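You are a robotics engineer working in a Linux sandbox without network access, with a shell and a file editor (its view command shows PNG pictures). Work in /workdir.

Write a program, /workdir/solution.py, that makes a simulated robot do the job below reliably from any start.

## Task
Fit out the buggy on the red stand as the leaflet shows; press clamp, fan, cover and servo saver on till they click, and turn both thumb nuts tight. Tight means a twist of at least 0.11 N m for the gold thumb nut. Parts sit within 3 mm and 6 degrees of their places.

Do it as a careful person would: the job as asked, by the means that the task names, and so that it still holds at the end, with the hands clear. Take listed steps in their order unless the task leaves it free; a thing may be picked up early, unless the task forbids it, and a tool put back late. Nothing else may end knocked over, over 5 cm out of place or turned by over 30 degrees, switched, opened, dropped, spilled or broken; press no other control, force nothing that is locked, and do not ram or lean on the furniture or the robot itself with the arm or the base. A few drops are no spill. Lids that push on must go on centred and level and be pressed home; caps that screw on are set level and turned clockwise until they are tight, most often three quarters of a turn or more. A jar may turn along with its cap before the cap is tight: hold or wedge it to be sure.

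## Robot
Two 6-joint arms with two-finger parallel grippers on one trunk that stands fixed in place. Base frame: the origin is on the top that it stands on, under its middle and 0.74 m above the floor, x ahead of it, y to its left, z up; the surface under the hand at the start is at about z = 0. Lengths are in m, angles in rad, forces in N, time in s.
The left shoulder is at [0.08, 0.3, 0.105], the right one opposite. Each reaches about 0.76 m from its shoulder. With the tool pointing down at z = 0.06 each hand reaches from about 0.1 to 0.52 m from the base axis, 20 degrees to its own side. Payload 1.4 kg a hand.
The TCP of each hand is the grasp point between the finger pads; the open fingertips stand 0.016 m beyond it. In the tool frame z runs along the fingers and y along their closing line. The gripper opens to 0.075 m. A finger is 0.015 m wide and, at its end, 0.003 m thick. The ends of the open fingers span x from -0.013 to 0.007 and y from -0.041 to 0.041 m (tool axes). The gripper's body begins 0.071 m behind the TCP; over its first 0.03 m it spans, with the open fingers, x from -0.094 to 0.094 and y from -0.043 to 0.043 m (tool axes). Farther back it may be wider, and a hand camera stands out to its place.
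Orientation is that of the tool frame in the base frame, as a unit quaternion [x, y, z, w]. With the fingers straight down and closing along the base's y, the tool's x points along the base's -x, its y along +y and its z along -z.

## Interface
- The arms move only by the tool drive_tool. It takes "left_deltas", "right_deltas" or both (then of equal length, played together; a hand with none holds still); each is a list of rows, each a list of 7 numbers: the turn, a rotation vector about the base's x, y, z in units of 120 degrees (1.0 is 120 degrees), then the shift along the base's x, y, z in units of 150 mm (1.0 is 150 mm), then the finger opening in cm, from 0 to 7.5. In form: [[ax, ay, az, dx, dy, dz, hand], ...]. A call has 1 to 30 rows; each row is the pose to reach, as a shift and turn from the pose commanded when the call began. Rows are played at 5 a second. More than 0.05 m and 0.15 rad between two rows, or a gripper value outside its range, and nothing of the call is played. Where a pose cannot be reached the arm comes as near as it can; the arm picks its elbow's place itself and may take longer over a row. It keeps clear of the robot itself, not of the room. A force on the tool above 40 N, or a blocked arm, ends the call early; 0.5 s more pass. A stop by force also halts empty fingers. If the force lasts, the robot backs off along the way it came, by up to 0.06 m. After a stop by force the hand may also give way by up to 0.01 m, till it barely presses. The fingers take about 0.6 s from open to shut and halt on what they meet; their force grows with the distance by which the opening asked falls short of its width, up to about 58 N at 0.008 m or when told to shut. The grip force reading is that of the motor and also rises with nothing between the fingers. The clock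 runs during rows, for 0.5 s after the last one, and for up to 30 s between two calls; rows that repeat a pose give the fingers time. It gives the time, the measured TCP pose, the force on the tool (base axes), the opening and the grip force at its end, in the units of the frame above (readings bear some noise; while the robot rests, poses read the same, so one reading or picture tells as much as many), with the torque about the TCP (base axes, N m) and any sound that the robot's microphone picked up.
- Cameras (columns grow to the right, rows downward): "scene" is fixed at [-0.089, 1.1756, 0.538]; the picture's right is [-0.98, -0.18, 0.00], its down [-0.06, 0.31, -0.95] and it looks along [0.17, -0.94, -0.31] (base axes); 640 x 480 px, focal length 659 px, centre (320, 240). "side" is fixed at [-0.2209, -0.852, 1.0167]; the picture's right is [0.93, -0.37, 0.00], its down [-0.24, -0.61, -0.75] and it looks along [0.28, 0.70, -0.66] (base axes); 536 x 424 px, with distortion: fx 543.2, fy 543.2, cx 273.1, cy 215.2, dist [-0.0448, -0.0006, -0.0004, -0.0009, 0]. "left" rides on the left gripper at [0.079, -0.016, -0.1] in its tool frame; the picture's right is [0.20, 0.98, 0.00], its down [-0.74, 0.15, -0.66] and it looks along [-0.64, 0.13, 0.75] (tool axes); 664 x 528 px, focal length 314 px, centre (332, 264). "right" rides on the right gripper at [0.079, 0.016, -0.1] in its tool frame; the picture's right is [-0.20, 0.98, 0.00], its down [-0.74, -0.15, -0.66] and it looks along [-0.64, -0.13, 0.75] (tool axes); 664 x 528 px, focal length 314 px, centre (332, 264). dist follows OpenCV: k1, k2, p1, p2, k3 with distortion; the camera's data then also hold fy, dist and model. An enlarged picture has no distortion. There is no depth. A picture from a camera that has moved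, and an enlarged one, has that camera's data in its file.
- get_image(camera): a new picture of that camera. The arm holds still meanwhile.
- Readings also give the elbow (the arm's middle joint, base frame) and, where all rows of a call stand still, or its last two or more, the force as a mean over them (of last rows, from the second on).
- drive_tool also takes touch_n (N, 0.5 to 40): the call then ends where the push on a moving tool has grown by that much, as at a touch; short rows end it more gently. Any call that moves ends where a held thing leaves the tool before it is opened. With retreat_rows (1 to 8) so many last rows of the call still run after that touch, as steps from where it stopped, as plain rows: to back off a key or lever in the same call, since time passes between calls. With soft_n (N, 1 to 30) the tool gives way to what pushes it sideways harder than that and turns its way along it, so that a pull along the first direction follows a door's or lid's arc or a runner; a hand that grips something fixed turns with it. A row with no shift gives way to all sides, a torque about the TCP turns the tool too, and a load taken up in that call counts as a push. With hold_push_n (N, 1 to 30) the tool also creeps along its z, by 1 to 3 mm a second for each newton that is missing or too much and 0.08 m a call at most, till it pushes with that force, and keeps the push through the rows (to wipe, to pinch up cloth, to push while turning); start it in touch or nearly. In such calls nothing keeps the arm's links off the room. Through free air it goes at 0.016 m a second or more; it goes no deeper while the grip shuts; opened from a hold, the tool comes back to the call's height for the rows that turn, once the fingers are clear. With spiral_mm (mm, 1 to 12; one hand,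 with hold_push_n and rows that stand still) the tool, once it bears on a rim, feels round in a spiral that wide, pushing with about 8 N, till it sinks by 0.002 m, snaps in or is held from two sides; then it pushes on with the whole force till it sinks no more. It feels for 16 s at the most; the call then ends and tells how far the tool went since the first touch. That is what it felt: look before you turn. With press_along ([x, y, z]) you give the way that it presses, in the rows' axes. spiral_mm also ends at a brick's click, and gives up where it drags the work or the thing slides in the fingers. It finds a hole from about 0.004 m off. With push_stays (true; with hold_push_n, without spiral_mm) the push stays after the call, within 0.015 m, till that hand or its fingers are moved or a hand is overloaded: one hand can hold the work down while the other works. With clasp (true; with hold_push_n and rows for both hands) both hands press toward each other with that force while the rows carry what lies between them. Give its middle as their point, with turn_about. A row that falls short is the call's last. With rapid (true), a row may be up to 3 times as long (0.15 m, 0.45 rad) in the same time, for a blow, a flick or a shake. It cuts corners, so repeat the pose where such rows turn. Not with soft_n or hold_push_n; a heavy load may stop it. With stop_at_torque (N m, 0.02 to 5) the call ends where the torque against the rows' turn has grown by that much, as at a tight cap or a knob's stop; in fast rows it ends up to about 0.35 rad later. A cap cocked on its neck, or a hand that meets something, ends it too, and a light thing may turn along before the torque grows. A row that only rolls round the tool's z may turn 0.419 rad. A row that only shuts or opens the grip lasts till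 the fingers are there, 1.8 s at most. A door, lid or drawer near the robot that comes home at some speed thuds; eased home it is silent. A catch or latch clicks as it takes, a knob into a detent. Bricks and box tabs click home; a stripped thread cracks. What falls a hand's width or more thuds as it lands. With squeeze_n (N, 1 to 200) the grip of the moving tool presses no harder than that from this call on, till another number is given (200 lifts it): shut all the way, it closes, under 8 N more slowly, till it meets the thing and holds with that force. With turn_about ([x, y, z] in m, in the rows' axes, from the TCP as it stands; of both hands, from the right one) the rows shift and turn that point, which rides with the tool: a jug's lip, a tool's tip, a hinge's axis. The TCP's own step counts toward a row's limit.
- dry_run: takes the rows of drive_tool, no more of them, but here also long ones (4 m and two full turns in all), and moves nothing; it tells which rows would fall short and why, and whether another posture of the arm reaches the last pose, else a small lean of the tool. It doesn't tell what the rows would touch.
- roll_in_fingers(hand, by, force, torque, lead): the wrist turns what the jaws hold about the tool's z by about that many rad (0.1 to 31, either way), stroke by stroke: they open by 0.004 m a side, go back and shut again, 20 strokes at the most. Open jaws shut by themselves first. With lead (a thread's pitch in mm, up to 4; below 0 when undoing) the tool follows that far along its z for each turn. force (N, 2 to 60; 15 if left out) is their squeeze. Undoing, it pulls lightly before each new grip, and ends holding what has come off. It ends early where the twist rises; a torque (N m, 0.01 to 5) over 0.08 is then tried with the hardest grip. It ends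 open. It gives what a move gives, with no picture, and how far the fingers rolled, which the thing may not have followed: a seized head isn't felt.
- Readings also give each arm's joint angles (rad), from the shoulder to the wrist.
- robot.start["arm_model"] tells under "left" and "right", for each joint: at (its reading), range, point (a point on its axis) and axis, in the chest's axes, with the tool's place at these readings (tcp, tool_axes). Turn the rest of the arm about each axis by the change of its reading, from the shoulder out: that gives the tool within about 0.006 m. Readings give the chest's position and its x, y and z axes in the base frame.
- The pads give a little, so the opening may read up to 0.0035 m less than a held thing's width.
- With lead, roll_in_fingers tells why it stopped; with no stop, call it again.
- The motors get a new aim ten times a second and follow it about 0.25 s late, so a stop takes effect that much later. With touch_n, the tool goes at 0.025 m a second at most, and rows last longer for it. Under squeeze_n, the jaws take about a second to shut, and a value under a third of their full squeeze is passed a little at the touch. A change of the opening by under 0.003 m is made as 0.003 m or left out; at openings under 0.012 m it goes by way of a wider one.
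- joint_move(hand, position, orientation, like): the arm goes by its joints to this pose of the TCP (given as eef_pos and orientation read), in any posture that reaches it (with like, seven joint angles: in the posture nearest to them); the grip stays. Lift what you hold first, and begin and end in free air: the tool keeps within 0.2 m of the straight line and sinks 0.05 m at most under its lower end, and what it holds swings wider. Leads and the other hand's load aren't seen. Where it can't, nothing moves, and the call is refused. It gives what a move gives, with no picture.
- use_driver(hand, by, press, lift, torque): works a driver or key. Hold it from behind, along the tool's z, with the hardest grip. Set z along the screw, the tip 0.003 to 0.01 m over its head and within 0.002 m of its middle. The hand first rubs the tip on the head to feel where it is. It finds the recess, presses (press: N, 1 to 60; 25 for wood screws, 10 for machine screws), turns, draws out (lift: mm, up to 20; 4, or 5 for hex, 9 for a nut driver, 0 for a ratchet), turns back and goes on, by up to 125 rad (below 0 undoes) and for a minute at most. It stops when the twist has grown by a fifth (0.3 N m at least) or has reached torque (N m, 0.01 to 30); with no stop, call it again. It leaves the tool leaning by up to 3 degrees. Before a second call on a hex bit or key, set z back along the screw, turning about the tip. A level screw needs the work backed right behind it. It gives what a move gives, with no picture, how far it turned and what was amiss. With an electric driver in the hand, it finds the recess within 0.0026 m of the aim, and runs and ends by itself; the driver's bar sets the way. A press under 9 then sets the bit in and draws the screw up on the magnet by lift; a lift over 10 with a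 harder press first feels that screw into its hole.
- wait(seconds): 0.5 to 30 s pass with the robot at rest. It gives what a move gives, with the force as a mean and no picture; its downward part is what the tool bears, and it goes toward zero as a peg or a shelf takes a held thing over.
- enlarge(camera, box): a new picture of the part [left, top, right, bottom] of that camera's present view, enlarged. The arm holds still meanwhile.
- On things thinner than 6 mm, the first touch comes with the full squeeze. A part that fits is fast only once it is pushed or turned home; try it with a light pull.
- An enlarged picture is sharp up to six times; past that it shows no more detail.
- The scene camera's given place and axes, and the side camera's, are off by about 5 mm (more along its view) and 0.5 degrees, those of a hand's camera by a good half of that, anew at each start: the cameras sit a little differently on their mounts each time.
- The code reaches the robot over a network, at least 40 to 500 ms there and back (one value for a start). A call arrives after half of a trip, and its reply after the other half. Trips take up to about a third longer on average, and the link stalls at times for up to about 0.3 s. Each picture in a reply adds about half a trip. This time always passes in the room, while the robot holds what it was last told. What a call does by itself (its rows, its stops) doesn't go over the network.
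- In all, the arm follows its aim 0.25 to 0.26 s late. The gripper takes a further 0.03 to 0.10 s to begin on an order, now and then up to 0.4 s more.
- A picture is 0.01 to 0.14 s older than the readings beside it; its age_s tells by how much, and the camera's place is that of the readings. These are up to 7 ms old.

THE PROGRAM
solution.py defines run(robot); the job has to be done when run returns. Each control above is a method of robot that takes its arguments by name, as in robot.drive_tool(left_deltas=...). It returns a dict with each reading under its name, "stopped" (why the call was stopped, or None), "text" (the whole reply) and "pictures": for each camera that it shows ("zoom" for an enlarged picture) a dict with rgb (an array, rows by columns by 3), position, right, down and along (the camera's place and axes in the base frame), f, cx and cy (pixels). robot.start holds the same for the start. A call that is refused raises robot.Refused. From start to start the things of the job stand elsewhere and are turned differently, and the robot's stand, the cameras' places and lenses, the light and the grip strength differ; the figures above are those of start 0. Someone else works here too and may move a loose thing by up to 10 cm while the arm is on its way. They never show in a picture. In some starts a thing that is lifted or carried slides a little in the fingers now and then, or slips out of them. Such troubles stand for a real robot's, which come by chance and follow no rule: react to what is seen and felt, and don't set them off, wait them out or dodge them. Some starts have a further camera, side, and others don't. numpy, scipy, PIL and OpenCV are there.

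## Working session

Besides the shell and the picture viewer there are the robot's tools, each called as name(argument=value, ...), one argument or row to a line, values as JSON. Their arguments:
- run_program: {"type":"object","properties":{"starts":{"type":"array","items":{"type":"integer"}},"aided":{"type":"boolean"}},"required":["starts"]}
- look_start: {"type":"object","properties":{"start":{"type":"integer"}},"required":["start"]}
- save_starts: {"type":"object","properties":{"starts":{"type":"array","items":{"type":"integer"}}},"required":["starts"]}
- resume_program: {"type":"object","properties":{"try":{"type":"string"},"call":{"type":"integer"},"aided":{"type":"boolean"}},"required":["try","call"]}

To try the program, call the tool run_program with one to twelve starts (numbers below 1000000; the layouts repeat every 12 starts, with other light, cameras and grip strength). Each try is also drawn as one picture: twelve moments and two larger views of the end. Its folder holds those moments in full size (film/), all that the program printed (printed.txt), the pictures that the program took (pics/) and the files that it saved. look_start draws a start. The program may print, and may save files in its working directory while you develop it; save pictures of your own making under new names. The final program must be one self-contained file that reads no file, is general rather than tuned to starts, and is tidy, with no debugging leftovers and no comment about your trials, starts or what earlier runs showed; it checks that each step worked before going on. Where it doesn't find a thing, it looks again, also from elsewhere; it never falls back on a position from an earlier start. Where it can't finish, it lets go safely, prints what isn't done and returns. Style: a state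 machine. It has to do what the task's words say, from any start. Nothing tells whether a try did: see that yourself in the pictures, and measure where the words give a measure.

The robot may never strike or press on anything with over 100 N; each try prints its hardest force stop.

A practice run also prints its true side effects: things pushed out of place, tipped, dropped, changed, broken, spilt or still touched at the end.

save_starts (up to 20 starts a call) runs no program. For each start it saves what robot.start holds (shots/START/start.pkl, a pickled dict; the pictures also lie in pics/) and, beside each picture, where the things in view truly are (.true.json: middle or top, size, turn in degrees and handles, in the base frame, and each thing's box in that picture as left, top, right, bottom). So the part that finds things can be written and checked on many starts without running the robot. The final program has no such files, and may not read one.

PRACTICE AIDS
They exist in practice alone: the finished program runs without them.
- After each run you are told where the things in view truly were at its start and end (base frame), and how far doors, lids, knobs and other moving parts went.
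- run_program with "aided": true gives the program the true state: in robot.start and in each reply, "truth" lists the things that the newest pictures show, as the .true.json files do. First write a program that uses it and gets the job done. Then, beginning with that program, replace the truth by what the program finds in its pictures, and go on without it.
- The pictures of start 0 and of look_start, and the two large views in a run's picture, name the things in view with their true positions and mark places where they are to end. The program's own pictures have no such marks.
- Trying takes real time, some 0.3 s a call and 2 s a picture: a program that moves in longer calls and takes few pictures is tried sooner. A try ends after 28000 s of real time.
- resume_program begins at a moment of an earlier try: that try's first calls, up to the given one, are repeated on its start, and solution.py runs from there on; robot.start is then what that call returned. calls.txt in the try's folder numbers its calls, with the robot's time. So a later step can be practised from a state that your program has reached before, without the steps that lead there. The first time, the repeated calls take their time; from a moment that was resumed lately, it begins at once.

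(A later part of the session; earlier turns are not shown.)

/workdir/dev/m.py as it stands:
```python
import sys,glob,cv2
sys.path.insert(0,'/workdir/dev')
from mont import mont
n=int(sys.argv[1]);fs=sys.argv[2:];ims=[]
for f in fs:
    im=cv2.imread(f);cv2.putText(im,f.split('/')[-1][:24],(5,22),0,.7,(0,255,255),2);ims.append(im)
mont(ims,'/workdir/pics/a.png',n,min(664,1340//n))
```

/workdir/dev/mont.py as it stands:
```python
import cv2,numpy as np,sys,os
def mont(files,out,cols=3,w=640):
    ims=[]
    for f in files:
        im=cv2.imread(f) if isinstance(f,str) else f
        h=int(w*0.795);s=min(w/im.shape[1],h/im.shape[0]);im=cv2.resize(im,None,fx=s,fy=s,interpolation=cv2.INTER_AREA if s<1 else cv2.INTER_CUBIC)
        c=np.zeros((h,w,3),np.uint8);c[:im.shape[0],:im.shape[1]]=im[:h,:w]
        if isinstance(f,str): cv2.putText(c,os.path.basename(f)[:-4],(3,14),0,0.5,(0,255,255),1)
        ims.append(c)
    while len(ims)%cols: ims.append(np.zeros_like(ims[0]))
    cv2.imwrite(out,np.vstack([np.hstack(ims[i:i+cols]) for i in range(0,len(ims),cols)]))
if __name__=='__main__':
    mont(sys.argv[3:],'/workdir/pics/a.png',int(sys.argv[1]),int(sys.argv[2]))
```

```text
truly, at the start (base frame, m): silver buggy motor middle [0.585, -0.146, 0.018], turned -88.0 degrees; orange speed controller middle [0.414, 0.293, 0.012], turned 170.0 degrees; purple receiver middle [0.306, 0.354, 0.008], turned 123.0 degrees; red banded servo middle [0.277, 0.3, 0.021], turned 110.0 degrees; long stick pack middle [0.208, -0.085, 0.012], turned -11.0 degrees; blue battery strap middle [0.243, -0.189, 0.007], turned 21.0 degrees; red finned motor clamp middle [0.444, 0.004, 0.013], turned 58.0 degrees; black cooling fan middle [0.427, 0.097, 0.006], turned 42.0 degrees; clear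 receiver cover middle [0.188, 0.258, 0.01], turned -89.0 degrees; white servo saver middle [0.186, 0.16, 0.006], turned 58.0 degrees; gold thumb nut middle [0.272, 0.201, 0.006], turned 105.0 degrees; front right buggy wheel middle [0.407, 0.225, 0.062], turned to -0.0 degrees (shut 0.0, open 360.0); club address label middle [0.5, -0.308, 0.075], turned -90.0 degrees; boxed bearings middle [0.392, -0.348, 0.012], turned -90.0 degrees; boxed shocks middle [0.342, -0.27, 0.011], turned -90.0 degrees; boxed pinions middle [0.325, -0.348, 0.01], turned -90.0 degrees
truly, at the end (base frame, m): silver buggy motor middle [0.354, 0.027, 0.063], turned 1.0 degrees; orange speed controller middle [0.352, 0.078, 0.055], turned 90.0 degrees; purple receiver middle [0.353, 0.126, 0.051], turned -90.0 degrees; red banded servo middle [0.352, 0.171, 0.064], turned -90.0 degrees; long stick pack middle [0.285, 0.095, 0.055], turned -90.0 degrees; blue battery strap middle [0.284, 0.095, 0.074], turned 90.0 degrees; red finned motor clamp middle [0.35, 0.027, 0.077], turned -90.0 degrees; black cooling fan middle [0.352, 0.078, 0.069], turned 0.0 degrees; clear receiver cover middle [0.352, 0.126, 0.053], turned 90.0 degrees; white servo saver middle [0.342, 0.179, 0.086], turned -90.0 degrees; gold thumb nut middle [0.284, 0.175, 0.076], turned -36.0 degrees; gold thumb nut middle [0.284, 0.015, 0.076], turned -80.0 degrees; brown spares carton left bottom flap middle [0.25, -0.485, 0.008], turned to 0.0 degrees (shut 90.0, open 0.0); brown spares carton front bottom flap middle [0.246, -0.515, 0.002], turned to 0.0 degrees (shut 90.0, open 0.0); brown spares carton left wall middle [0.332, -0.485, 0.008], turned to 2.0 degrees (shut 90.0, open 0.0); brown spares carton middle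 [0.332, -0.515, 0.002], turned -90.0 degrees
truly, parts that move: front right buggy wheel turns from 0 (shut) to 360 (open) degrees: -0 at the start, -0 to -0 on the way, -0 at the end; front left buggy wheel turns from 0 (shut) to 360 (open) degrees: -0 at the start, -0 to -0 on the way, -0 at the end; rear right buggy wheel turns from 0 (shut) to 360 (open) degrees: -0 at the start, -0 to -0 on the way, -0 at the end; rear left buggy wheel turns from 0 (shut) to 360 (open) degrees: -0 at the start, -0 to -0 on the way, -0 at the end; brown spares carton left bottom flap turns from 90 (shut) to 0 (open) degrees: 0 at the start, 0 to 0 on the way, 0 at the end; brown spares carton front bottom flap turns from 90 (shut) to 0 (open) degrees: 0 at the start, 0 to 0 on the way, 0 at the end; brown spares carton left wall turns from 90 (shut) to 0 (open) degrees: 2 at the start, 2 to 2 on the way, 2 at the end; brown spares carton back bottom flap turns from 90 (shut) to 0 (open) degrees: 0 at the start, 0 to 0 on the way, 0 at the end
  427 s: the motor is fitted
  573 s: the clamp is fitted
  620 s: the speed controller is fitted
  662 s: the fan is fitted
  711 s: the receiver is fitted
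  723 s: setback, as joint_move was refused: it found no way there; nothing moved
  911 s: the cover is fitted
  995 s: the servo is fitted
 1044 s: the servo saver is fitted
 1151 s: the pack is fitted
 1406 s: the strap is fitted
 1709 s: the thumb nut is fitted
 1982 s: the thumb nut is fitted
 1986 s: 12 of 12 parts are fitted

start 163: the program ran to its end; ended at 1951 s after 1020 calls; force stops 0; side effects: none; picture: runs/056_start163/film.png
truly, at the start (base frame, m): silver buggy motor middle [0.359, 0.091, 0.018], turned 157.0 degrees; orange speed controller middle [0.081, 0.531, 0.012], turned 8.0 degrees; purple receiver middle [0.217, 0.322, 0.008], turned 81.0 degrees; red banded servo middle [0.454, 0.617, 0.021], turned -88.0 degrees; long stick pack middle [0.204, 0.087, 0.012], turned 1.0 degrees; blue battery strap middle [0.365, 0.015, 0.007], turned -6.0 degrees; red finned motor clamp middle [0.509, 0.189, 0.013], turned 132.0 degrees; black cooling fan middle [0.453, 0.311, 0.006], turned 99.0 degrees; clear receiver cover middle [0.554, 0.563, 0.01], turned 123.0 degrees; white servo saver middle [0.384, 0.179, 0.006], turned -169.0 degrees; gold thumb nut middle [0.287, 0.453, 0.006], turned -101.0 degrees; gold thumb nut middle [0.45, 0.227, 0.006], turned 0.0 degrees; buggy chassis middle [0.32, 0.304, 0.076], turned -90.0 degrees; brown spares carton left top flap middle [0.414, -0.285, 0.008], turned to 0.0 degrees (shut 90.0, open 0.0); brown spares carton front top flap middle [0.418, -0.315, 0.002], turned to 0.0 degrees (shut 90.0, open 0.0); brown spares carton left wall middle [0.332, -0.285, 0.008], turned to 2.0 degrees (shut 90.0, open 0.0)
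truly, at the end (base frame, m): silver buggy motor middle [0.354, 0.227, 0.063], turned 0.0 degrees; orange speed controller middle [0.353, 0.278, 0.055], turned -90.0 degrees; purple receiver middle [0.352, 0.327, 0.051], turned -90.0 degrees; red banded servo middle [0.352, 0.371, 0.064], turned -90.0 degrees; long stick pack middle [0.284, 0.296, 0.055], turned -90.0 degrees; blue battery strap middle [0.284, 0.294, 0.074], turned 90.0 degrees; red finned motor clamp middle [0.35, 0.227, 0.077], turned -90.0 degrees; black cooling fan middle [0.353, 0.278, 0.069], turned -180.0 degrees; clear receiver cover middle [0.352, 0.326, 0.053], turned -90.0 degrees; white servo saver middle [0.342, 0.379, 0.086], turned -91.0 degrees; gold thumb nut middle [0.284, 0.375, 0.076], turned -165.0 degrees; gold thumb nut middle [0.284, 0.215, 0.076], turned -15.0 degrees; front left buggy wheel middle [0.233, 0.425, 0.062], turned to -0.0 degrees (shut 0.0, open 360.0); brown spares carton back bottom flap middle [0.246, -0.455, 0.011], turned to 0.0 degrees (shut 90.0, open 0.0); front right buggy wheel middle [0.407, 0.425, 0.062], turned to -0.0 degrees (shut 0.0, open 360.0); brown spares carton back wall middle [0.332, -0.455, 0.011], turned to 178.0 degrees (shut 90.0, open 0.0)
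truly, parts that move: brown spares carton left top flap turns from 90 (shut) to 0 (open) degrees: 0 at the start, 0 to 0 on the way, 0 at the end; brown spares carton front top flap turns from 90 (shut) to 0 (open) degrees: 0 at the start, 0 to 0 on the way, 0 at the end; brown spares carton left wall turns from 90 (shut) to 0 (open) degrees: 2 at the start, 2 to 2 on the way, 2 at the end; rear right buggy wheel turns from 0 (shut) to 360 (open) degrees: -0 at the start, -0 to -0 on the way, 0 at the end; front right buggy wheel turns from 0 (shut) to 360 (open) degrees: -0 at the start, -0 to -0 on the way, -0 at the end; rear left buggy wheel turns from 0 (shut) to 360 (open) degrees: -0 at the start, -0 to -0 on the way, -0 at the end; front left buggy wheel turns from 0 (shut) to 360 (open) degrees: -0 at the start, -0 to -0 on the way, -0 at the end; brown spares carton back bottom flap turns from 90 (shut) to 0 (open) degrees: 0 at the start, 0 to 0 on the way, 0 at the end
  373 s: the motor is fitted
  498 s: the clamp is fitted
  568 s: the speed controller is fitted
  610 s: the fan is fitted
  857 s: the receiver is fitted
  943 s: the cover is fitted
  992 s: the servo is fitted
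 1114 s: the servo saver is fitted
 1200 s: setback, as the pack does not go into its place
 1290 s: setback, as the pack has not gone home
 1346 s: the pack is fitted
 1386 s: the strap is fitted
 1642 s: the thumb nut is fitted
 1947 s: the thumb nut is fitted
 1951 s: 12 of 12 parts are fitted

start 164: the program ran to its end; ended at 2368 s after 979 calls; force stops 0; side effects: none; picture: runs/056_start164/film.png
truly, at the start (base frame, m): silver buggy motor middle [0.438, -0.06, 0.018], turned 67.0 degrees; orange speed controller middle [0.424, 0.298, 0.012], turned 41.0 degrees; purple receiver middle [0.434, 0.372, 0.008], turned -144.0 degrees; red banded servo middle [0.464, 0.083, 0.021], turned 83.0 degrees; long stick pack middle [0.34, -0.095, 0.012], turned -70.0 degrees; blue battery strap middle [0.187, -0.148, 0.007], turned -19.0 degrees; red finned motor clamp middle [0.529, -0.171, 0.013], turned -120.0 degrees; black cooling fan middle [0.119, 0.233, 0.006], turned -172.0 degrees; clear receiver cover middle [0.177, -0.053, 0.01], turned 113.0 degrees; white servo saver middle [0.434, 0.227, 0.006], turned -6.0 degrees; gold thumb nut middle [0.225, 0.103, 0.006], turned -11.0 degrees; gold thumb nut middle [0.327, -0.193, 0.006], turned -87.0 degrees; front right buggy wheel middle [0.407, 0.225, 0.062], turned to -0.0 degrees (shut 0.0, open 360.0); club address label middle [0.5, -0.308, 0.075], turned -90.0 degrees; boxed bearings middle [0.392, -0.348, 0.012], turned -90.0 degrees; boxed shocks middle [0.342, -0.27, 0.011], turned -90.0 degrees
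truly, at the end (base frame, m): silver buggy motor middle [0.354, 0.028, 0.063], turned 0.0 degrees; orange speed controller middle [0.351, 0.078, 0.055], turned -90.0 degrees; purple receiver middle [0.351, 0.126, 0.051], turned -90.0 degrees; red banded servo middle [0.351, 0.171, 0.064], turned -90.0 degrees; long stick pack middle [0.285, 0.095, 0.055], turned -90.0 degrees; blue battery strap middle [0.284, 0.096, 0.074], turned 90.0 degrees; red finned motor clamp middle [0.35, 0.027, 0.077], turned -90.0 degrees; black cooling fan middle [0.351, 0.078, 0.069], turned 180.0 degrees; clear receiver cover middle [0.352, 0.126, 0.053], turned -90.0 degrees; white servo saver middle [0.341, 0.179, 0.086], turned -90.0 degrees; gold thumb nut middle [0.284, 0.015, 0.076], turned -171.0 degrees; gold thumb nut middle [0.283, 0.175, 0.076], turned -117.0 degrees; brown spares carton left bottom flap middle [0.25, -0.485, 0.008], turned to 0.0 degrees (shut 90.0, open 0.0); brown spares carton front bottom flap middle [0.246, -0.515, 0.002], turned to 0.0 degrees (shut 90.0, open 0.0); brown spares carton left wall middle [0.332, -0.485, 0.008], turned to 2.0 degrees (shut 90.0, open 0.0); brown spares carton middle [0.332, -0.515, 0.002], turned -90.0 degrees
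truly, parts that move: front right buggy wheel turns from 0 (shut) to 360 (open) degrees: -0 at the start, -0 to -0 on the way, -0 at the end; front left buggy wheel turns from 0 (shut) to 360 (open) degrees: -0 at the start, -0 to -0 on the way, -0 at the end; rear right buggy wheel turns from 0 (shut) to 360 (open) degrees: -0 at the start, -0 to -0 on the way, 0 at the end; rear left buggy wheel turns from 0 (shut) to 360 (open) degrees: -0 at the start, -0 to -0 on the way, -0 at the end; brown spares carton left bottom flap turns from 90 (shut) to 0 (open) degrees: 0 at the start, 0 to 0 on the way, 0 at the end; brown spares carton front bottom flap turns from 90 (shut) to 0 (open) degrees: 0 at the start, 0 to 0 on the way, 0 at the end; brown spares carton left wall turns from 90 (shut) to 0 (open) degrees: 2 at the start, 2 to 2 on the way, 2 at the end; brown spares carton back bottom flap turns from 90 (shut) to 0 (open) degrees: 0 at the start, 0 to 0 on the way, 0 at the end
  282 s: setback, as the right arm stopped: a pose was out of reach
  725 s: setback, as the motor does not go into its place
  804 s: the motor is fitted
  922 s: the clamp is fitted
 1033 s: the speed controller is fitted
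 1200 s: the fan is fitted
 1259 s: the receiver is fitted
 1333 s: the cover is fitted
 1436 s: the servo is fitted
 1513 s: the servo saver is fitted
 1640 s: the pack is fitted
 1701 s: the strap is fitted
 2009 s: the thumb nut is fitted
 2363 s: the thumb nut is fitted
 2368 s: 12 of 12 parts are fitted

start 165: the program ran to its end; ended at 1941 s after 972 calls; force stops 0; side effects: none; picture: runs/056_start165/film.png
truly, at the start (base frame, m): silver buggy motor middle [0.415, -0.186, 0.018], turned 94.0 degrees; orange speed controller middle [0.355, 0.242, 0.012], turned 103.0 degrees; purple receiver middle [0.254, 0.342, 0.008], turned -19.0 degrees; red banded servo middle [0.074, 0.143, 0.021], turned -156.0 degrees; long stick pack middle [0.132, -0.009, 0.012], turned 101.0 degrees; blue battery strap middle [0.151, -0.179, 0.007], turned -14.0 degrees; red finned motor clamp middle [0.396, -0.059, 0.013], turned 95.0 degrees; black cooling fan middle [0.432, 0.25, 0.006], turned 71.0 degrees; clear receiver cover middle [0.211, 0.205, 0.01], turned -8.0 degrees; white servo saver middle [0.139, 0.202, 0.006], turned -157.0 degrees; gold thumb nut middle [0.285, -0.163, 0.006], turned -4.0 degrees; gold thumb nut middle [0.015, 0.088, 0.006], turned -146.0 degrees; club address label middle [0.45, -0.358, 0.075], turned -90.0 degrees; label feeder middle [0.476, -0.358, 0.038], turned -90.0 degrees; front right buggy wheel middle [0.357, 0.175, 0.062], turned to -0.0 degrees (shut 0.0, open 360.0); boxed shocks middle [0.292, -0.32, 0.011], turned -90.0 degrees
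truly, at the end (base frame, m): silver buggy motor middle [0.304, -0.022, 0.063], turned 0.0 degrees; orange speed controller middle [0.301, 0.028, 0.055], turned -90.0 degrees; purple receiver middle [0.302, 0.076, 0.051], turned -90.0 degrees; red banded servo middle [0.301, 0.121, 0.064], turned -90.0 degrees; long stick pack middle [0.234, 0.045, 0.055], turned -90.0 degrees; blue battery strap middle [0.234, 0.045, 0.074], turned -90.0 degrees; red finned motor clamp middle [0.3, -0.023, 0.077], turned -90.0 degrees; black cooling fan middle [0.301, 0.028, 0.069], turned 0.0 degrees; clear receiver cover middle [0.302, 0.076, 0.053], turned -90.0 degrees; white servo saver middle [0.291, 0.129, 0.086], turned -89.0 degrees; gold thumb nut middle [0.233, 0.125, 0.076], turned -128.0 degrees; gold thumb nut middle [0.234, -0.035, 0.076], turned -123.0 degrees; brown spares carton left bottom flap middle [0.2, -0.535, 0.008], turned to 0.0 degrees (shut 90.0, open 0.0); brown spares carton left wall middle [0.282, -0.535, 0.008], turned to 2.0 degrees (shut 90.0, open 0.0); boxed servo middle [0.192, -0.398, 0.013], turned -90.0 degrees; brown spares carton middle [0.282, -0.565, 0.002], turned -90.0 degrees
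truly, parts that move: front right buggy wheel turns from 0 (shut) to 360 (open) degrees: -0 at the start, -0 to -0 on the way, -0 at the end; front left buggy wheel turns from 0 (shut) to 360 (open) degrees: -0 at the start, -0 to -0 on the way, -0 at the end; rear right buggy wheel turns from 0 (shut) to 360 (open) degrees: -0 at the start, -0.5 to -0 on the way, -0.1 at the end; rear left buggy wheel turns from 0 (shut) to 360 (open) degrees: -0 at the start, -0 to -0 on the way, -0 at the end; brown spares carton left wall turns from 90 (shut) to 0 (open) degrees: 2 at the start, 2 to 2 on the way, 2 at the end; brown spares carton left bottom flap turns from 90 (shut) to 0 (open) degrees: 0 at the start, 0 to 0 on the way, 0 at the end; brown spares carton front bottom flap turns from 90 (shut) to 0 (open) degrees: 0 at the start, 0 to 0 on the way, 0 at the end; brown spares carton left top flap turns from 90 (shut) to 0 (open) degrees: 0 at the start, 0 to 0 on the way, 0 at the end
  382 s: the motor is fitted
  512 s: the clamp is fitted
  568 s: the speed controller is fitted
  618 s: the fan is fitted
  663 s: the receiver is fitted
  753 s: the cover is fitted
  813 s: setback, as the servo has not gone home
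  868 s: setback, as the servo has not gone home
  915 s: the servo is fitted
 1091 s: the servo saver is fitted
 1214 s: the pack is fitted
 1269 s: the strap is fitted
 1567 s: the thumb nut is fitted
 1937 s: the thumb nut is fitted
 1941 s: 12 of 12 parts are fitted

start 166: the program ran to its end; ended at 1871 s after 911 calls; force stops 1, the hardest at 40 N; side effects: none; picture: runs/056_start166/film.png
truly, at the start (base frame, m): silver buggy motor middle [0.412, -0.019, 0.018], turned 138.0 degrees; orange speed controller middle [0.307, 0.222, 0.012], turned 135.0 degrees; purple receiver middle [0.121, 0.122, 0.008], turned 110.0 degrees; red banded servo middle [0.146, 0.234, 0.021], turned -151.0 degrees; long stick pack middle [0.186, -0.159, 0.012], turned -15.0 degrees; blue battery strap middle [0.191, -0.226, 0.007], turned 1.0 degrees; red finned motor clamp middle [0.39, -0.151, 0.013], turned 117.0 degrees; black cooling fan middle [0.352, 0.289, 0.006], turned 177.0 degrees; clear receiver cover middle [0.116, -0.006, 0.01], turned -91.0 degrees; white servo saver middle [0.178, 0.024, 0.006], turned -27.0 degrees; gold thumb nut middle [0.298, 0.284, 0.006], turned 53.0 degrees; gold thumb nut middle [0.364, -0.3, 0.006], turned 135.0 degrees; club address label middle [0.45, -0.358, 0.075], turned -90.0 degrees; label feeder middle [0.476, -0.358, 0.038], turned -90.0 degrees; front right buggy wheel middle [0.357, 0.175, 0.062], turned to -0.0 degrees (shut 0.0, open 360.0); boxed shocks middle [0.292, -0.32, 0.011], turned -90.0 degrees
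truly, at the end (base frame, m): silver buggy motor middle [0.303, -0.024, 0.063], turned -1.0 degrees; orange speed controller middle [0.302, 0.027, 0.055], turned 90.0 degrees; purple receiver middle [0.302, 0.076, 0.051], turned -90.0 degrees; red banded servo middle [0.303, 0.12, 0.064], turned -91.0 degrees; long stick pack middle [0.234, 0.045, 0.055], turned -90.0 degrees; blue battery strap middle [0.234, 0.044, 0.074], turned 89.0 degrees; red finned motor clamp middle [0.3, -0.024, 0.077], turned 89.0 degrees; black cooling fan middle [0.302, 0.027, 0.069], turned 90.0 degrees; clear receiver cover middle [0.302, 0.075, 0.053], turned -90.0 degrees; white servo saver middle [0.293, 0.129, 0.086], turned -90.0 degrees; gold thumb nut middle [0.235, 0.124, 0.076], turned -167.0 degrees; gold thumb nut middle [0.234, -0.036, 0.076], turned 115.0 degrees; brown spares carton left bottom flap middle [0.2, -0.535, 0.008], turned to 0.0 degrees (shut 90.0, open 0.0); brown spares carton left wall middle [0.282, -0.535, 0.008], turned to 2.0 degrees (shut 90.0, open 0.0); brown spares carton front bottom flap middle [0.196, -0.565, 0.002], turned to 0.0 degrees (shut 90.0, open 0.0); boxed servo middle [0.192, -0.398, 0.013], turned -90.0 degrees
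truly, parts that move: front right buggy wheel turns from 0 (shut) to 360 (open) degrees: -0 at the start, -0.6 to -0 on the way, -0.6 at the end; front left buggy wheel turns from 0 (shut) to 360 (open) degrees: -0 at the start, -103.9 to -0 on the way, -103.9 at the end; rear right buggy wheel turns from 0 (shut) to 360 (open) degrees: -0 at the start, -0.6 to -0 on the way, -0.6 at the end; rear left buggy wheel turns from 0 (shut) to 360 (open) degrees: -0 at the start, -0.6 to -0 on the way, -0.6 at the end; brown spares carton left bottom flap turns from 90 (shut) to 0 (open) degrees: 0 at the start, 0 to 0 on the way, 0 at the end; brown spares carton left wall turns from 90 (shut) to 0 (open) degrees: 2 at the start, 2 to 2 on the way, 2 at the end; brown spares carton front bottom flap turns from 90 (shut) to 0 (open) degrees: 0 at the start, 0 to 0 on the way, 0 at the end
  374 s: the motor is fitted
  508 s: the clamp is fitted
  621 s: the speed controller is fitted
  669 s: the fan is fitted
  713 s: the receiver is fitted
  769 s: the cover is fitted
  902 s: setback, as there is no way to take the servo
 1032 s: the servo is fitted
 1117 s: the servo saver is fitted
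 1192 s: setback, as the fingers did not close on the pack as they should
 1256 s: the pack is fitted
 1311 s: the strap is fitted
 1595 s: the thumb nut is fitted
 1867 s: the thumb nut is fitted
 1871 s: 12 of 12 parts are fitted

start 167: the program ran to its end; ended at 1906 s after 875 calls; force stops 0; side effects: none; picture: runs/056_start167/film.png
truly, at the start (base frame, m): silver buggy motor middle [0.269, -0.157, 0.018], turned -8.0 degrees; orange speed controller middle [0.31, -0.077, 0.012], turned 32.0 degrees; purple receiver middle [0.428, 0.025, 0.008], turned 163.0 degrees; red banded servo middle [0.185, 0.246, 0.021], turned -100.0 degrees; long stick pack middle [0.117, -0.137, 0.012], turned -33.0 degrees; blue battery strap middle [0.368, -0.269, 0.007], turned 89.0 degrees; red finned motor clamp middle [0.448, -0.23, 0.013], turned 95.0 degrees; black cooling fan middle [0.272, 0.206, 0.006], turned -175.0 degrees; clear receiver cover middle [0.162, 0.324, 0.01], turned -164.0 degrees; white servo saver middle [0.37, -0.011, 0.006], turned 55.0 degrees; gold thumb nut middle [0.378, 0.317, 0.006], turned -20.0 degrees; gold thumb nut middle [0.384, -0.087, 0.006], turned 109.0 degrees; club address label middle [0.45, -0.358, 0.075], turned -90.0 degrees; label feeder middle [0.476, -0.358, 0.038], turned -90.0 degrees; front right buggy wheel middle [0.357, 0.175, 0.062], turned to -0.0 degrees (shut 0.0, open 360.0); boxed shocks middle [0.292, -0.32, 0.011], turned -90.0 degrees
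truly, at the end (base frame, m): silver buggy motor middle [0.303, -0.024, 0.063], turned 0.0 degrees; orange speed controller middle [0.301, 0.028, 0.055], turned 90.0 degrees; purple receiver middle [0.302, 0.075, 0.051], turned -90.0 degrees; red banded servo middle [0.301, 0.12, 0.064], turned -90.0 degrees; long stick pack middle [0.235, 0.045, 0.055], turned -90.0 degrees; blue battery strap middle [0.234, 0.044, 0.074], turned 90.0 degrees; red finned motor clamp middle [0.299, -0.025, 0.077], turned 91.0 degrees; black cooling fan middle [0.301, 0.028, 0.069], turned 90.0 degrees; clear receiver cover middle [0.302, 0.076, 0.053], turned 90.0 degrees; white servo saver middle [0.291, 0.128, 0.086], turned -90.0 degrees; gold thumb nut middle [0.233, -0.035, 0.076], turned 36.0 degrees; gold thumb nut middle [0.234, 0.125, 0.076], turned 71.0 degrees; brown spares carton left bottom flap middle [0.2, -0.535, 0.008], turned to 0.0 degrees (shut 90.0, open 0.0); brown spares carton left wall middle [0.282, -0.535, 0.008], turned to 2.0 degrees (shut 90.0, open 0.0); brown spares carton front bottom flap middle [0.196, -0.565, 0.002], turned to 0.0 degrees (shut 90.0, open 0.0); boxed servo middle [0.192, -0.398, 0.013], turned -90.0 degrees
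truly, parts that move: front right buggy wheel turns from 0 (shut) to 360 (open) degrees: -0 at the start, -0 to -0 on the way, 0 at the end; front left buggy wheel turns from 0 (shut) to 360 (open) degrees: -0 at the start, -0 to -0 on the way, 0 at the end; rear right buggy wheel turns from 0 (shut) to 360 (open) degrees: -0 at the start, -0 to -0 on the way, 0 at the end; rear left buggy wheel turns from 0 (shut) to 360 (open) degrees: -0 at the start, -0 to 0.6 on the way, 0.6 at the end; brown spares carton left bottom flap turns from 90 (shut) to 0 (open) degrees: 0 at the start, 0 to 0 on the way, 0 at the end; brown spares carton left wall turns from 90 (shut) to 0 (open) degrees: 2 at the start, 2 to 2 on the way, 2 at the end; brown spares carton front bottom flap turns from 90 (shut) to 0 (open) degrees: 0 at the start, 0 to 0 on the way, 0 at the end
  394 s: the motor is fitted
  530 s: the clamp is fitted
  770 s: the speed controller is fitted
  852 s: the fan is fitted
  902 s: the receiver is fitted
  987 s: the cover is fitted
 1080 s: the servo is fitted
 1130 s: the servo saver is fitted
 1194 s: the pack is fitted
 1324 s: the strap is fitted
 1613 s: the thumb nut is fitted
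 1902 s: the thumb nut is fitted
 1906 s: 12 of 12 parts are fitted

start 168: the program ran to its end; ended at 2114 s after 949 calls; force stops 0; side effects: none; picture: runs/056_start168/film.png
truly, at the start (base frame, m): silver buggy motor middle [0.443, -0.128, 0.018], turned 143.0 degrees; orange speed controller middle [0.433, 0.221, 0.012], turned -56.0 degrees; purple receiver middle [0.275, 0.191, 0.008], turned -146.0 degrees; red banded servo middle [0.018, 0.131, 0.021], turned -117.0 degrees; long stick pack middle [0.136, -0.084, 0.012], turned 150.0 degrees; blue battery strap middle [0.185, -0.185, 0.007], turned -3.0 degrees; red finned motor clamp middle [0.384, -0.251, 0.013], turned -30.0 degrees; black cooling fan middle [0.326, 0.214, 0.006], turned 95.0 degrees; clear receiver cover middle [0.184, 0.25, 0.01], turned 82.0 degrees; white servo saver middle [0.357, 0.263, 0.006], turned -55.0 degrees; gold thumb nut middle [0.3, 0.297, 0.006], turned 148.0 degrees; club address label middle [0.45, -0.358, 0.075], turned -90.0 degrees; label feeder middle [0.476, -0.358, 0.038], turned -90.0 degrees; front right buggy wheel middle [0.357, 0.175, 0.062], turned to -0.0 degrees (shut 0.0, open 360.0); boxed shocks middle [0.292, -0.32, 0.011], turned -90.0 degrees; boxed bearings middle [0.342, -0.398, 0.012], turned -90.0 degrees
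truly, at the end (base frame, m): silver buggy motor middle [0.304, -0.023, 0.063], turned -1.0 degrees; orange speed controller middle [0.302, 0.028, 0.055], turned -90.0 degrees; purple receiver middle [0.303, 0.076, 0.051], turned -90.0 degrees; red banded servo middle [0.303, 0.121, 0.064], turned -90.0 degrees; long stick pack middle [0.234, 0.045, 0.055], turned -90.0 degrees; blue battery strap middle [0.234, 0.046, 0.074], turned 89.0 degrees; red finned motor clamp middle [0.3, -0.023, 0.077], turned -91.0 degrees; black cooling fan middle [0.302, 0.028, 0.069], turned 0.0 degrees; clear receiver cover middle [0.302, 0.076, 0.053], turned -90.0 degrees; white servo saver middle [0.293, 0.13, 0.086], turned -91.0 degrees; gold thumb nut middle [0.234, -0.035, 0.076], turned 27.0 degrees; gold thumb nut middle [0.235, 0.125, 0.076], turned -167.0 degrees; brown spares carton left bottom flap middle [0.2, -0.535, 0.008], turned to 0.0 degrees (shut 90.0, open 0.0); brown spares carton left wall middle [0.282, -0.535, 0.008], turned to 2.0 degrees (shut 90.0, open 0.0); brown spares carton front bottom flap middle [0.196, -0.565, 0.002], turned to 0.0 degrees (shut 90.0, open 0.0); boxed servo middle [0.192, -0.398, 0.013], turned -90.0 degrees
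truly, parts that move: front right buggy wheel turns from 0 (shut) to 360 (open) degrees: -0 at the start, -0 to -0 on the way, -0 at the end; front left buggy wheel turns from 0 (shut) to 360 (open) degrees: -0 at the start, -0 to -0 on the way, -0 at the end; brown spares carton left bottom flap turns from 90 (shut) to 0 (open) degrees: 0 at the start, 0 to 0 on the way, 0 at the end; rear right buggy wheel turns from 0 (shut) to 360 (open) degrees: -0 at the start, -0 to -0 on the way, -0 at the end; rear left buggy wheel turns from 0 (shut) to 360 (open) degrees: -0 at the start, -1.9 to -0 on the way, -1.9 at the end; brown spares carton left wall turns from 90 (shut) to 0 (open) degrees: 2 at the start, 2 to 2 on the way, 2 at the end; brown spares carton front bottom flap turns from 90 (shut) to 0 (open) degrees: 0 at the start, 0 to 0 on the way, 0 at the end; brown spares carton left top flap turns from 90 (shut) to 0 (open) degrees: 0 at the start, 0 to 0 on the way, 0 at the end
  384 s: setback, as the motor is not where it was
  493 s: the motor is fitted
  583 s: the clamp is fitted
  638 s: the speed controller is fitted
  708 s: the fan is fitted
 1027 s: the receiver is fitted
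 1084 s: the cover is fitted
 1131 s: the servo is fitted
 1230 s: the servo saver is fitted
 1366 s: the pack is fitted
 1489 s: the strap is fitted
 1778 s: the thumb nut is fitted
 2109 s: the thumb nut is fitted
 2114 s: 12 of 12 parts are fitted

start 169: the simulator could not run this start; take another

start 170: the program ran to its end; ended at 2463 s after 1197 calls; force stops 0; side effects: none; picture: runs/056_start170/film.png
truly, at the start (base frame, m): silver buggy motor middle [0.51, -0.198, 0.018], turned 6.0 degrees; orange speed controller middle [0.37, 0.212, 0.012], turned -88.0 degrees; purple receiver middle [0.411, 0.029, 0.008], turned -6.0 degrees; red banded servo middle [0.305, 0.271, 0.021], turned 104.0 degrees; long stick pack middle [0.249, -0.122, 0.012], turned 34.0 degrees; blue battery strap middle [0.235, -0.237, 0.007], turned -17.0 degrees; red finned motor clamp middle [0.372, -0.17, 0.013], turned 90.0 degrees; black cooling fan middle [0.296, 0.189, 0.006], turned 7.0 degrees; clear receiver cover middle [0.362, 0.132, 0.01], turned -166.0 degrees; white servo saver middle [0.12, -0.069, 0.006], turned -152.0 degrees; gold thumb nut middle [0.061, -0.07, 0.006], turned -77.0 degrees; gold thumb nut middle [0.044, 0.109, 0.006], turned 3.0 degrees; club address label middle [0.45, -0.358, 0.075], turned -90.0 degrees; label feeder middle [0.476, -0.358, 0.038], turned -90.0 degrees; front right buggy wheel middle [0.357, 0.175, 0.062], turned to -0.0 degrees (shut 0.0, open 360.0); boxed shocks middle [0.292, -0.32, 0.011], turned -90.0 degrees
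truly, at the end (base frame, m): silver buggy motor middle [0.303, -0.022, 0.063], turned 0.0 degrees; orange speed controller middle [0.302, 0.028, 0.055], turned -90.0 degrees; purple receiver middle [0.302, 0.077, 0.051], turned -90.0 degrees; red banded servo middle [0.301, 0.121, 0.064], turned -90.0 degrees; long stick pack middle [0.235, 0.045, 0.055], turned -90.0 degrees; blue battery strap middle [0.233, 0.046, 0.074], turned -90.0 degrees; red finned motor clamp middle [0.299, -0.023, 0.077], turned 90.0 degrees; black cooling fan middle [0.302, 0.028, 0.069], turned 0.0 degrees; clear receiver cover middle [0.302, 0.076, 0.053], turned -90.0 degrees; white servo saver middle [0.291, 0.13, 0.086], turned -90.0 degrees; gold thumb nut middle [0.234, 0.126, 0.076], turned 97.0 degrees; gold thumb nut middle [0.233, -0.034, 0.076], turned 27.0 degrees; brown spares carton left bottom flap middle [0.2, -0.535, 0.008], turned to 0.0 degrees (shut 90.0, open 0.0); brown spares carton left wall middle [0.282, -0.535, 0.008], turned to 2.0 degrees (shut 90.0, open 0.0); boxed servo middle [0.192, -0.398, 0.013], turned -90.0 degrees; brown spares carton front bottom flap middle [0.196, -0.565, 0.002], turned to 0.0 degrees (shut 90.0, open 0.0)
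truly, parts that move: front right buggy wheel turns from 0 (shut) to 360 (open) degrees: -0 at the start, -0 to -0 on the way, 0 at the end; front left buggy wheel turns from 0 (shut) to 360 (open) degrees: -0 at the start, -0 to -0 on the way, 0 at the end; rear right buggy wheel turns from 0 (shut) to 360 (open) degrees: -0 at the start, -0 to -0 on the way, 0 at the end; rear left buggy wheel turns from 0 (shut) to 360 (open) degrees: -0 at the start, -0 to -0 on the way, 0 at the end; brown spares carton left bottom flap turns from 90 (shut) to 0 (open) degrees: 0 at the start, 0 to 0 on the way, 0 at the end; brown spares carton left wall turns from 90 (shut) to 0 (open) degrees: 2 at the start, 2 to 2 on the way, 2 at the end; brown spares carton front bottom flap turns from 90 (shut) to 0 (open) degrees: 0 at the start, 0 to 0 on the way, 0 at the end
  585 s: the motor is fitted
  710 s: the clamp is fitted
  743 s: setback, as the left arm stopped: stopped in row 4 (left hand): the held thing left the tool; the commanded pose is now the measured one
  806 s: the speed controller is fitted
 1043 s: setback, as the left arm stopped: a pose was out of reach
 1069 s: setback, as the left arm stopped: a pose was out of reach
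 1092 s: setback, as the left arm stopped: a pose was out of reach
 1322 s: the fan is fitted
 1359 s: the receiver is fitted
 1501 s: the cover is fitted
 1575 s: the servo is fitted
 1621 s: the servo saver is fitted
 1881 s: the pack is fitted
 1928 s: the strap is fitted
 2198 s: the thumb nut is fitted
 2460 s: the thumb nut is fitted
 2463 s: 12 of 12 parts are fitted
```

```bash
cd /workdir; ls runs/056_start166 | head; grep -n -i "force\|stop\|refus" runs/056_start166/calls.txt | head -20; sed -n 1,5p runs/056_start166/calls.txt | cut -c1-300; cat dev/pl.py; cat dev/wh.py
```

```text
calls.txt
film
film.png
pics
printed.txt
solution.py
1 1.3 s drive_tool
2 2.1 s drive_tool
3 5.2 s drive_tool
4 8.4 s drive_tool
5 8.6 s get_image
import glob,sys
R=glob.glob(f'/workdir/runs/{sys.argv[1]}')[0];a,b=map(float,sys.argv[2:4])
calls=[l.split() for l in open(R+'/calls.txt')]
pc=[c for c in calls if c[-1] in('get_image','enlarge')]
fs=sorted((f for f in glob.glob(R+'/pics/*.png') if not f.split('/')[-1].startswith('000')),key=lambda f:int(f.split('/')[-1].split('_')[0]))
for c,f in zip(pc,fs):
    if a<float(c[1])<b: print(c[0],c[1],f.split('/')[-1][:-4],end='; ')
print()
import pickle,glob,sys
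for R in sorted(sum([glob.glob(f'/workdir/runs/{x}_*') for x in sys.argv[1:]],[])):
    try: L=pickle.load(open(R+'/log.pkl','rb'))
    except Exception: continue
    last={};lines=open(R+'/out.txt').read().split('\n')
    for e in L:
        for t in (e or {}).get('r',{}).get('truth') or []:
            if 'wheel' in t['name']:
                a=t['now']
                if t['name'] in last and abs(a-last[t['name']][0])>12:
                    mv=[l for l in lines if (' MOVE ' in l or ' rake ' in l) and last[t['name']][1]-12<int(l.split()[0])<e['n']][-3:]
                    print(R[-8:],t['name'][:11],last[t['name']],'->',(a,e['n']),*['\n      '+m[:125] for m in mv])
                last[t['name']]=a,e['n']
```

View /workdir/runs/056_start166/film.png

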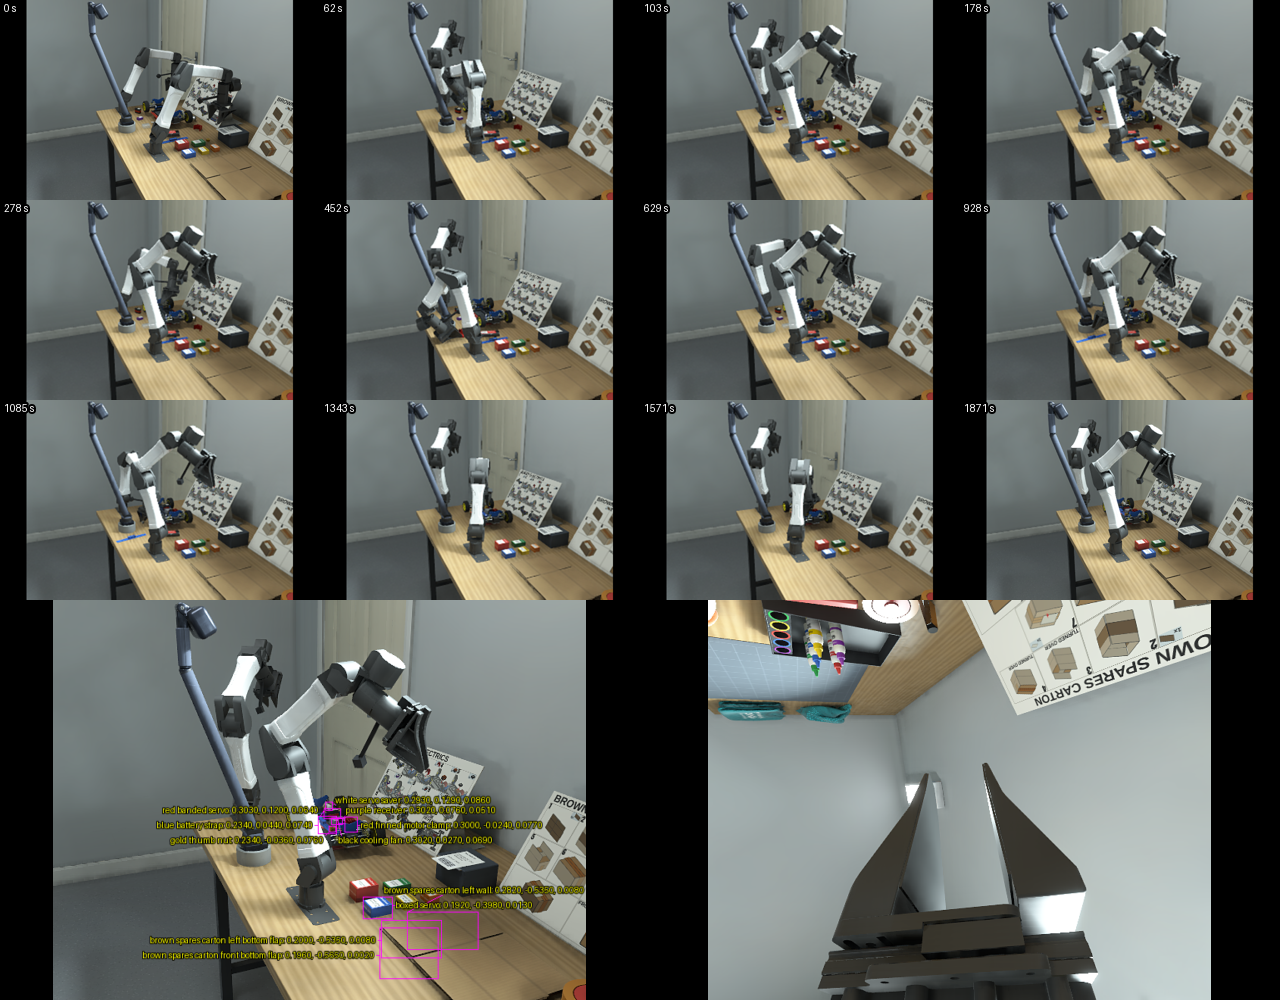

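```bash
cd /workdir && python dev/pl.py 056_start166 760 1040; python dev/pl.py 056_start166 1110 1260; cat dev/crop.py; awk '$2>760 && $2<1040' runs/056_start166/calls.txt | awk '{printf "%s:%s:%s ", $1,$2,substr($4,1,5)}'
```

```text
388 768.7 433_right; 389 768.9 434_zoom; 391 783.6 437_zoom; 400 794.8 446_zoom; 403 807.2 449_zoom; 413 835.7 460_zoom; 423 848.0 470_zoom; 426 856.8 473_left; 427 857.0 474_zoom; 440 884.3 488_zoom; 451 901.8 499_left; 452 902.0 500_zoom; 454 909.2 502_left; 455 909.4 503_zoom; 457 928.5 506_zoom; 465 938.5 514_zoom; 467 946.4 516_left; 468 946.6 517_zoom; 477 969.2 526_zoom; 488 984.7 538_left; 489 984.9 539_zoom; 491 990.5 541_zoom; 502 1006.2 552_zoom; 504 1007.9 554_left; 505 1008.1 555_zoom; 522 1031.8 573_left; 523 1032.0 574_zoom; 
578 1117.3 630_left; 579 1117.5 631_zoom; 582 1132.3 634_zoom; 592 1146.4 645_zoom; 594 1152.6 647_zoom; 606 1175.8 659_zoom; 617 1198.0 670_left; 618 1198.2 671_zoom; 620 1207.7 674_left; 621 1207.9 675_zoom; 623 1218.6 677_zoom; 632 1232.4 686_zoom; 634 1236.2 688_zoom; 636 1238.3 690_left; 637 1238.5 691_zoom; 651 1256.6 705_left; 652 1256.8 706_zoom; 
import sys,glob,json,cv2,numpy as np
sys.path.insert(0,'/workdir/dev')
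from mont import mont
R=glob.glob(f'/workdir/runs/{sys.argv[1]}')[0];P=np.array(eval(sys.argv[2]));lo,hi=int(sys.argv[3]),int(sys.argv[4]);ims=[]
for f in sorted(glob.glob(R+'/pics/*.png')):
    n=int(f.split('/')[-1].split('_')[0])
    if not lo<=n<=hi or 'scene' in f or 'side' in f: continue
    c=json.load(open(f[:-4]+'.json'));c=c.get('camera',c);d=P-np.array(c['position']);z=d@c['along']
    if z<0.05: continue
    u,v=c['cx']+c['f']*(d@c['right'])/z,c['cy']+c['f']*(d@c['down'])/z;im=cv2.imread(f)
    if 0<u<im.shape[1] and 0<v<im.shape[0]:
        r=int(0.06*c['f']/z);im=cv2.copyMakeBorder(im,r,r,r,r,0)[int(v):int(v)+2*r,int(u):int(u)+2*r];im=cv2.resize(im,(200,200))
        cv2.putText(im,f.split('/')[-1][:-4],(3,14),0,.5,(255,0,255),1);ims.append(im)
print(len(ims));mont(ims[:48],'/workdir/pics/a.png',8,200)
381:760.4:drive 382:761.9:drive 383:763.2:drive 384:764.0:joint 385:764.9:drive 386:766.1:drive 387:768.6:drive 388:768.7:get_i 389:768.9:enlar 390:783.5:drive 391:783.6:enlar 392:785.4:drive 393:786.8:drive 394:788.1:drive 395:789.3:drive 396:790.6:drive 397:791.8:drive 398:793.2:drive 399:794.7:drive 400:794.8:enlar 401:803.2:drive 402:807.1:drive 403:807.2:enlar 404:809.2:drive 405:810.1:drive 406:811.7:drive 407:812.6:drive 408:813.6:drive 409:816.0:drive 410:827.8:drive 411:829.5:drive 412:835.6:drive 413:835.7:enlar 414:837.6:drive 415:838.8:drive 416:840.0:drive 417:841.5:drive 418:842.7:drive 419:844.0:drive 420:845.2:drive 421:846.4:drive 422:847.9:drive 423:848.0:enlar 424:855.5:drive 425:856.7:drive 426:856.8:get_i 427:857.0:enlar 428:858.0:drive 429:859.9:drive 430:861.1:drive 431:862.3:drive 432:863.7:drive 433:865.1:drive 434:866.5:drive 435:868.0:drive 436:869.6:drive 437:871.5:drive 438:875.7:drive 439:884.1:drive 440:884.3:enlar 441:885.2:drive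 442:886.6:drive 443:887.9:drive 444:889.1:drive 445:890.5:drive 446:892.1:drive 447:892.9:drive 448:894.2:drive 449:896.0:drive 450:901.6:drive 451:901.8:get_i 452:902.0:enlar 453:909.1:drive 454:909.2:get_i 455:909.4:enlar 456:928.4:drive 457:928.5:enlar 458:930.6:drive 459:931.8:drive 460:933.2:drive 461:934.5:drive 462:935.7:drive 463:936.9:drive 464:938.4:drive 465:938.5:enlar 466:946.3:drive 467:946.4:get_i 468:946.6:enlar 469:949.6:drive 470:950.4:drive 471:951.9:drive 472:953.3:drive 473:954.9:drive 474:956.3:drive 475:960.3:drive 476:969.0:drive 477:969.2:enlar 478:970.1:drive 479:971.6:drive 480:972.8:drive 481:974.1:drive 482:975.3:drive 483:977.0:drive 484:977.8:drive 485:979.0:drive 486:980.9:drive 487:984.5:drive 488:984.7:get_i 489:984.9:enlar 490:990.4:drive 491:990.5:enlar 492:992.6:drive 493:993.9:drive 494:995.1:drive 495:996.8:drive 496:998.0:drive 497:999.2:drive 498:1000.5:drive 499:1001.9:drive 500:1003.1:drive 501:1006.1:drive 502:1006.2:enlar 503:1007.8:drive 504:1007.9:get_i 505:1008.1:enlar 506:1009.2:drive 507:1010.5:drive 508:1011.7:drive 509:1013.0:drive 510:1014.0:drive 511:1015.2:drive 512:1016.5:drive 513:1017.7:drive 514:1019.5:drive 515:1021.6:drive 516:1023.0:drive 517:1026.5:drive 518:1027.7:drive 519:1028.6:drive 520:1029.8:drive 521:1031.6:drive 522:1031.8:get_i 523:1032.0:enlar 524:1038.3:drive 
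```

```bash
cd /workdir && python dev/crop.py 056_start166 "(0.183,0.175,0.062)" 380 720
```

```text
11
```

View /workdir/pics/a.png

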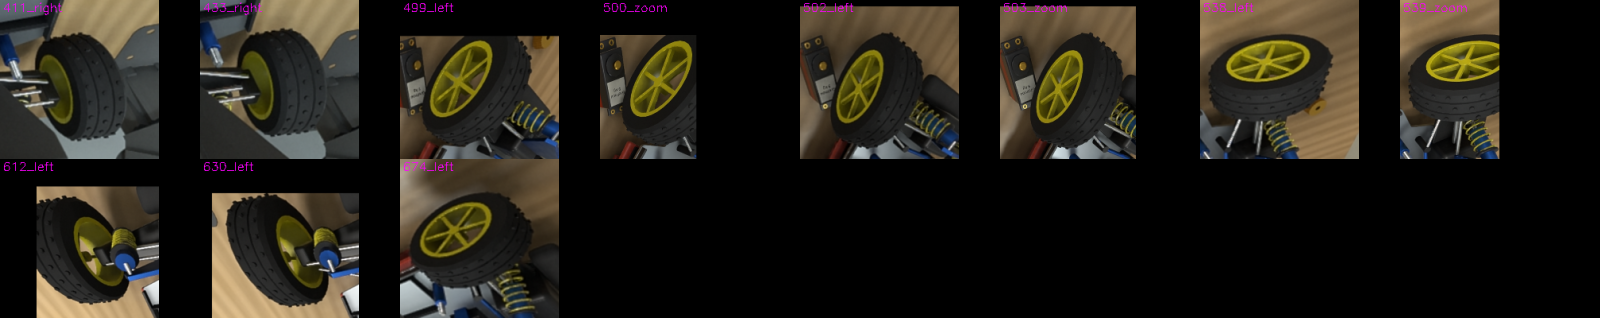

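```bash
cd /workdir && R=runs/056_start166/pics; python dev/m.py 4 $R/473_left.png $R/499_left.png $R/516_left.png $R/538_left.png $R/541_zoom.png $R/552_zoom.png $R/634_zoom.png $R/645_zoom.png $R/647_zoom.png $R/659_zoom.png $R/670_left.png $R/674_left.png; awk '$2>1117 && $2<1240' runs/056_start166/calls.txt | awk '{printf "%s:%s:%s ", $1,$2,substr($4,1,5)}'
```

```text
577:1117.1:drive 578:1117.3:get_i 579:1117.5:enlar 580:1128.9:drive 581:1132.2:drive 582:1132.3:enlar 583:1137.1:drive 584:1138.4:drive 585:1139.6:drive 586:1140.5:drive 587:1141.7:drive 588:1142.5:drive 589:1143.8:drive 590:1145.0:drive 591:1146.2:drive 592:1146.4:enlar 593:1152.5:drive 594:1152.6:enlar 595:1153.7:drive 596:1155.2:drive 597:1156.4:drive 598:1157.6:drive 599:1158.9:drive 600:1160.5:drive 601:1161.4:drive 602:1162.6:drive 603:1165.1:drive 604:1171.3:drive 605:1175.6:drive 606:1175.8:enlar 607:1181.6:drive 608:1182.8:drive 609:1184.0:drive 610:1185.6:drive 611:1187.0:drive 612:1187.9:drive 613:1189.3:drive 614:1191.7:drive 615:1192.8:drive 616:1197.9:drive 617:1198.0:get_i 618:1198.2:enlar 619:1207.6:drive 620:1207.7:get_i 621:1207.9:enlar 622:1218.5:drive 623:1218.6:enlar 624:1222.9:drive 625:1224.2:drive 626:1225.6:drive 627:1226.8:drive 628:1228.1:drive 629:1229.8:drive 630:1231.1:drive 631:1232.3:drive 632:1232.4:enlar 633:1236.1:drive 634:1236.2:enlar 635:1238.2:drive 636:1238.3:get_i 637:1238.5:enlar 638:1239.6:drive 
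```

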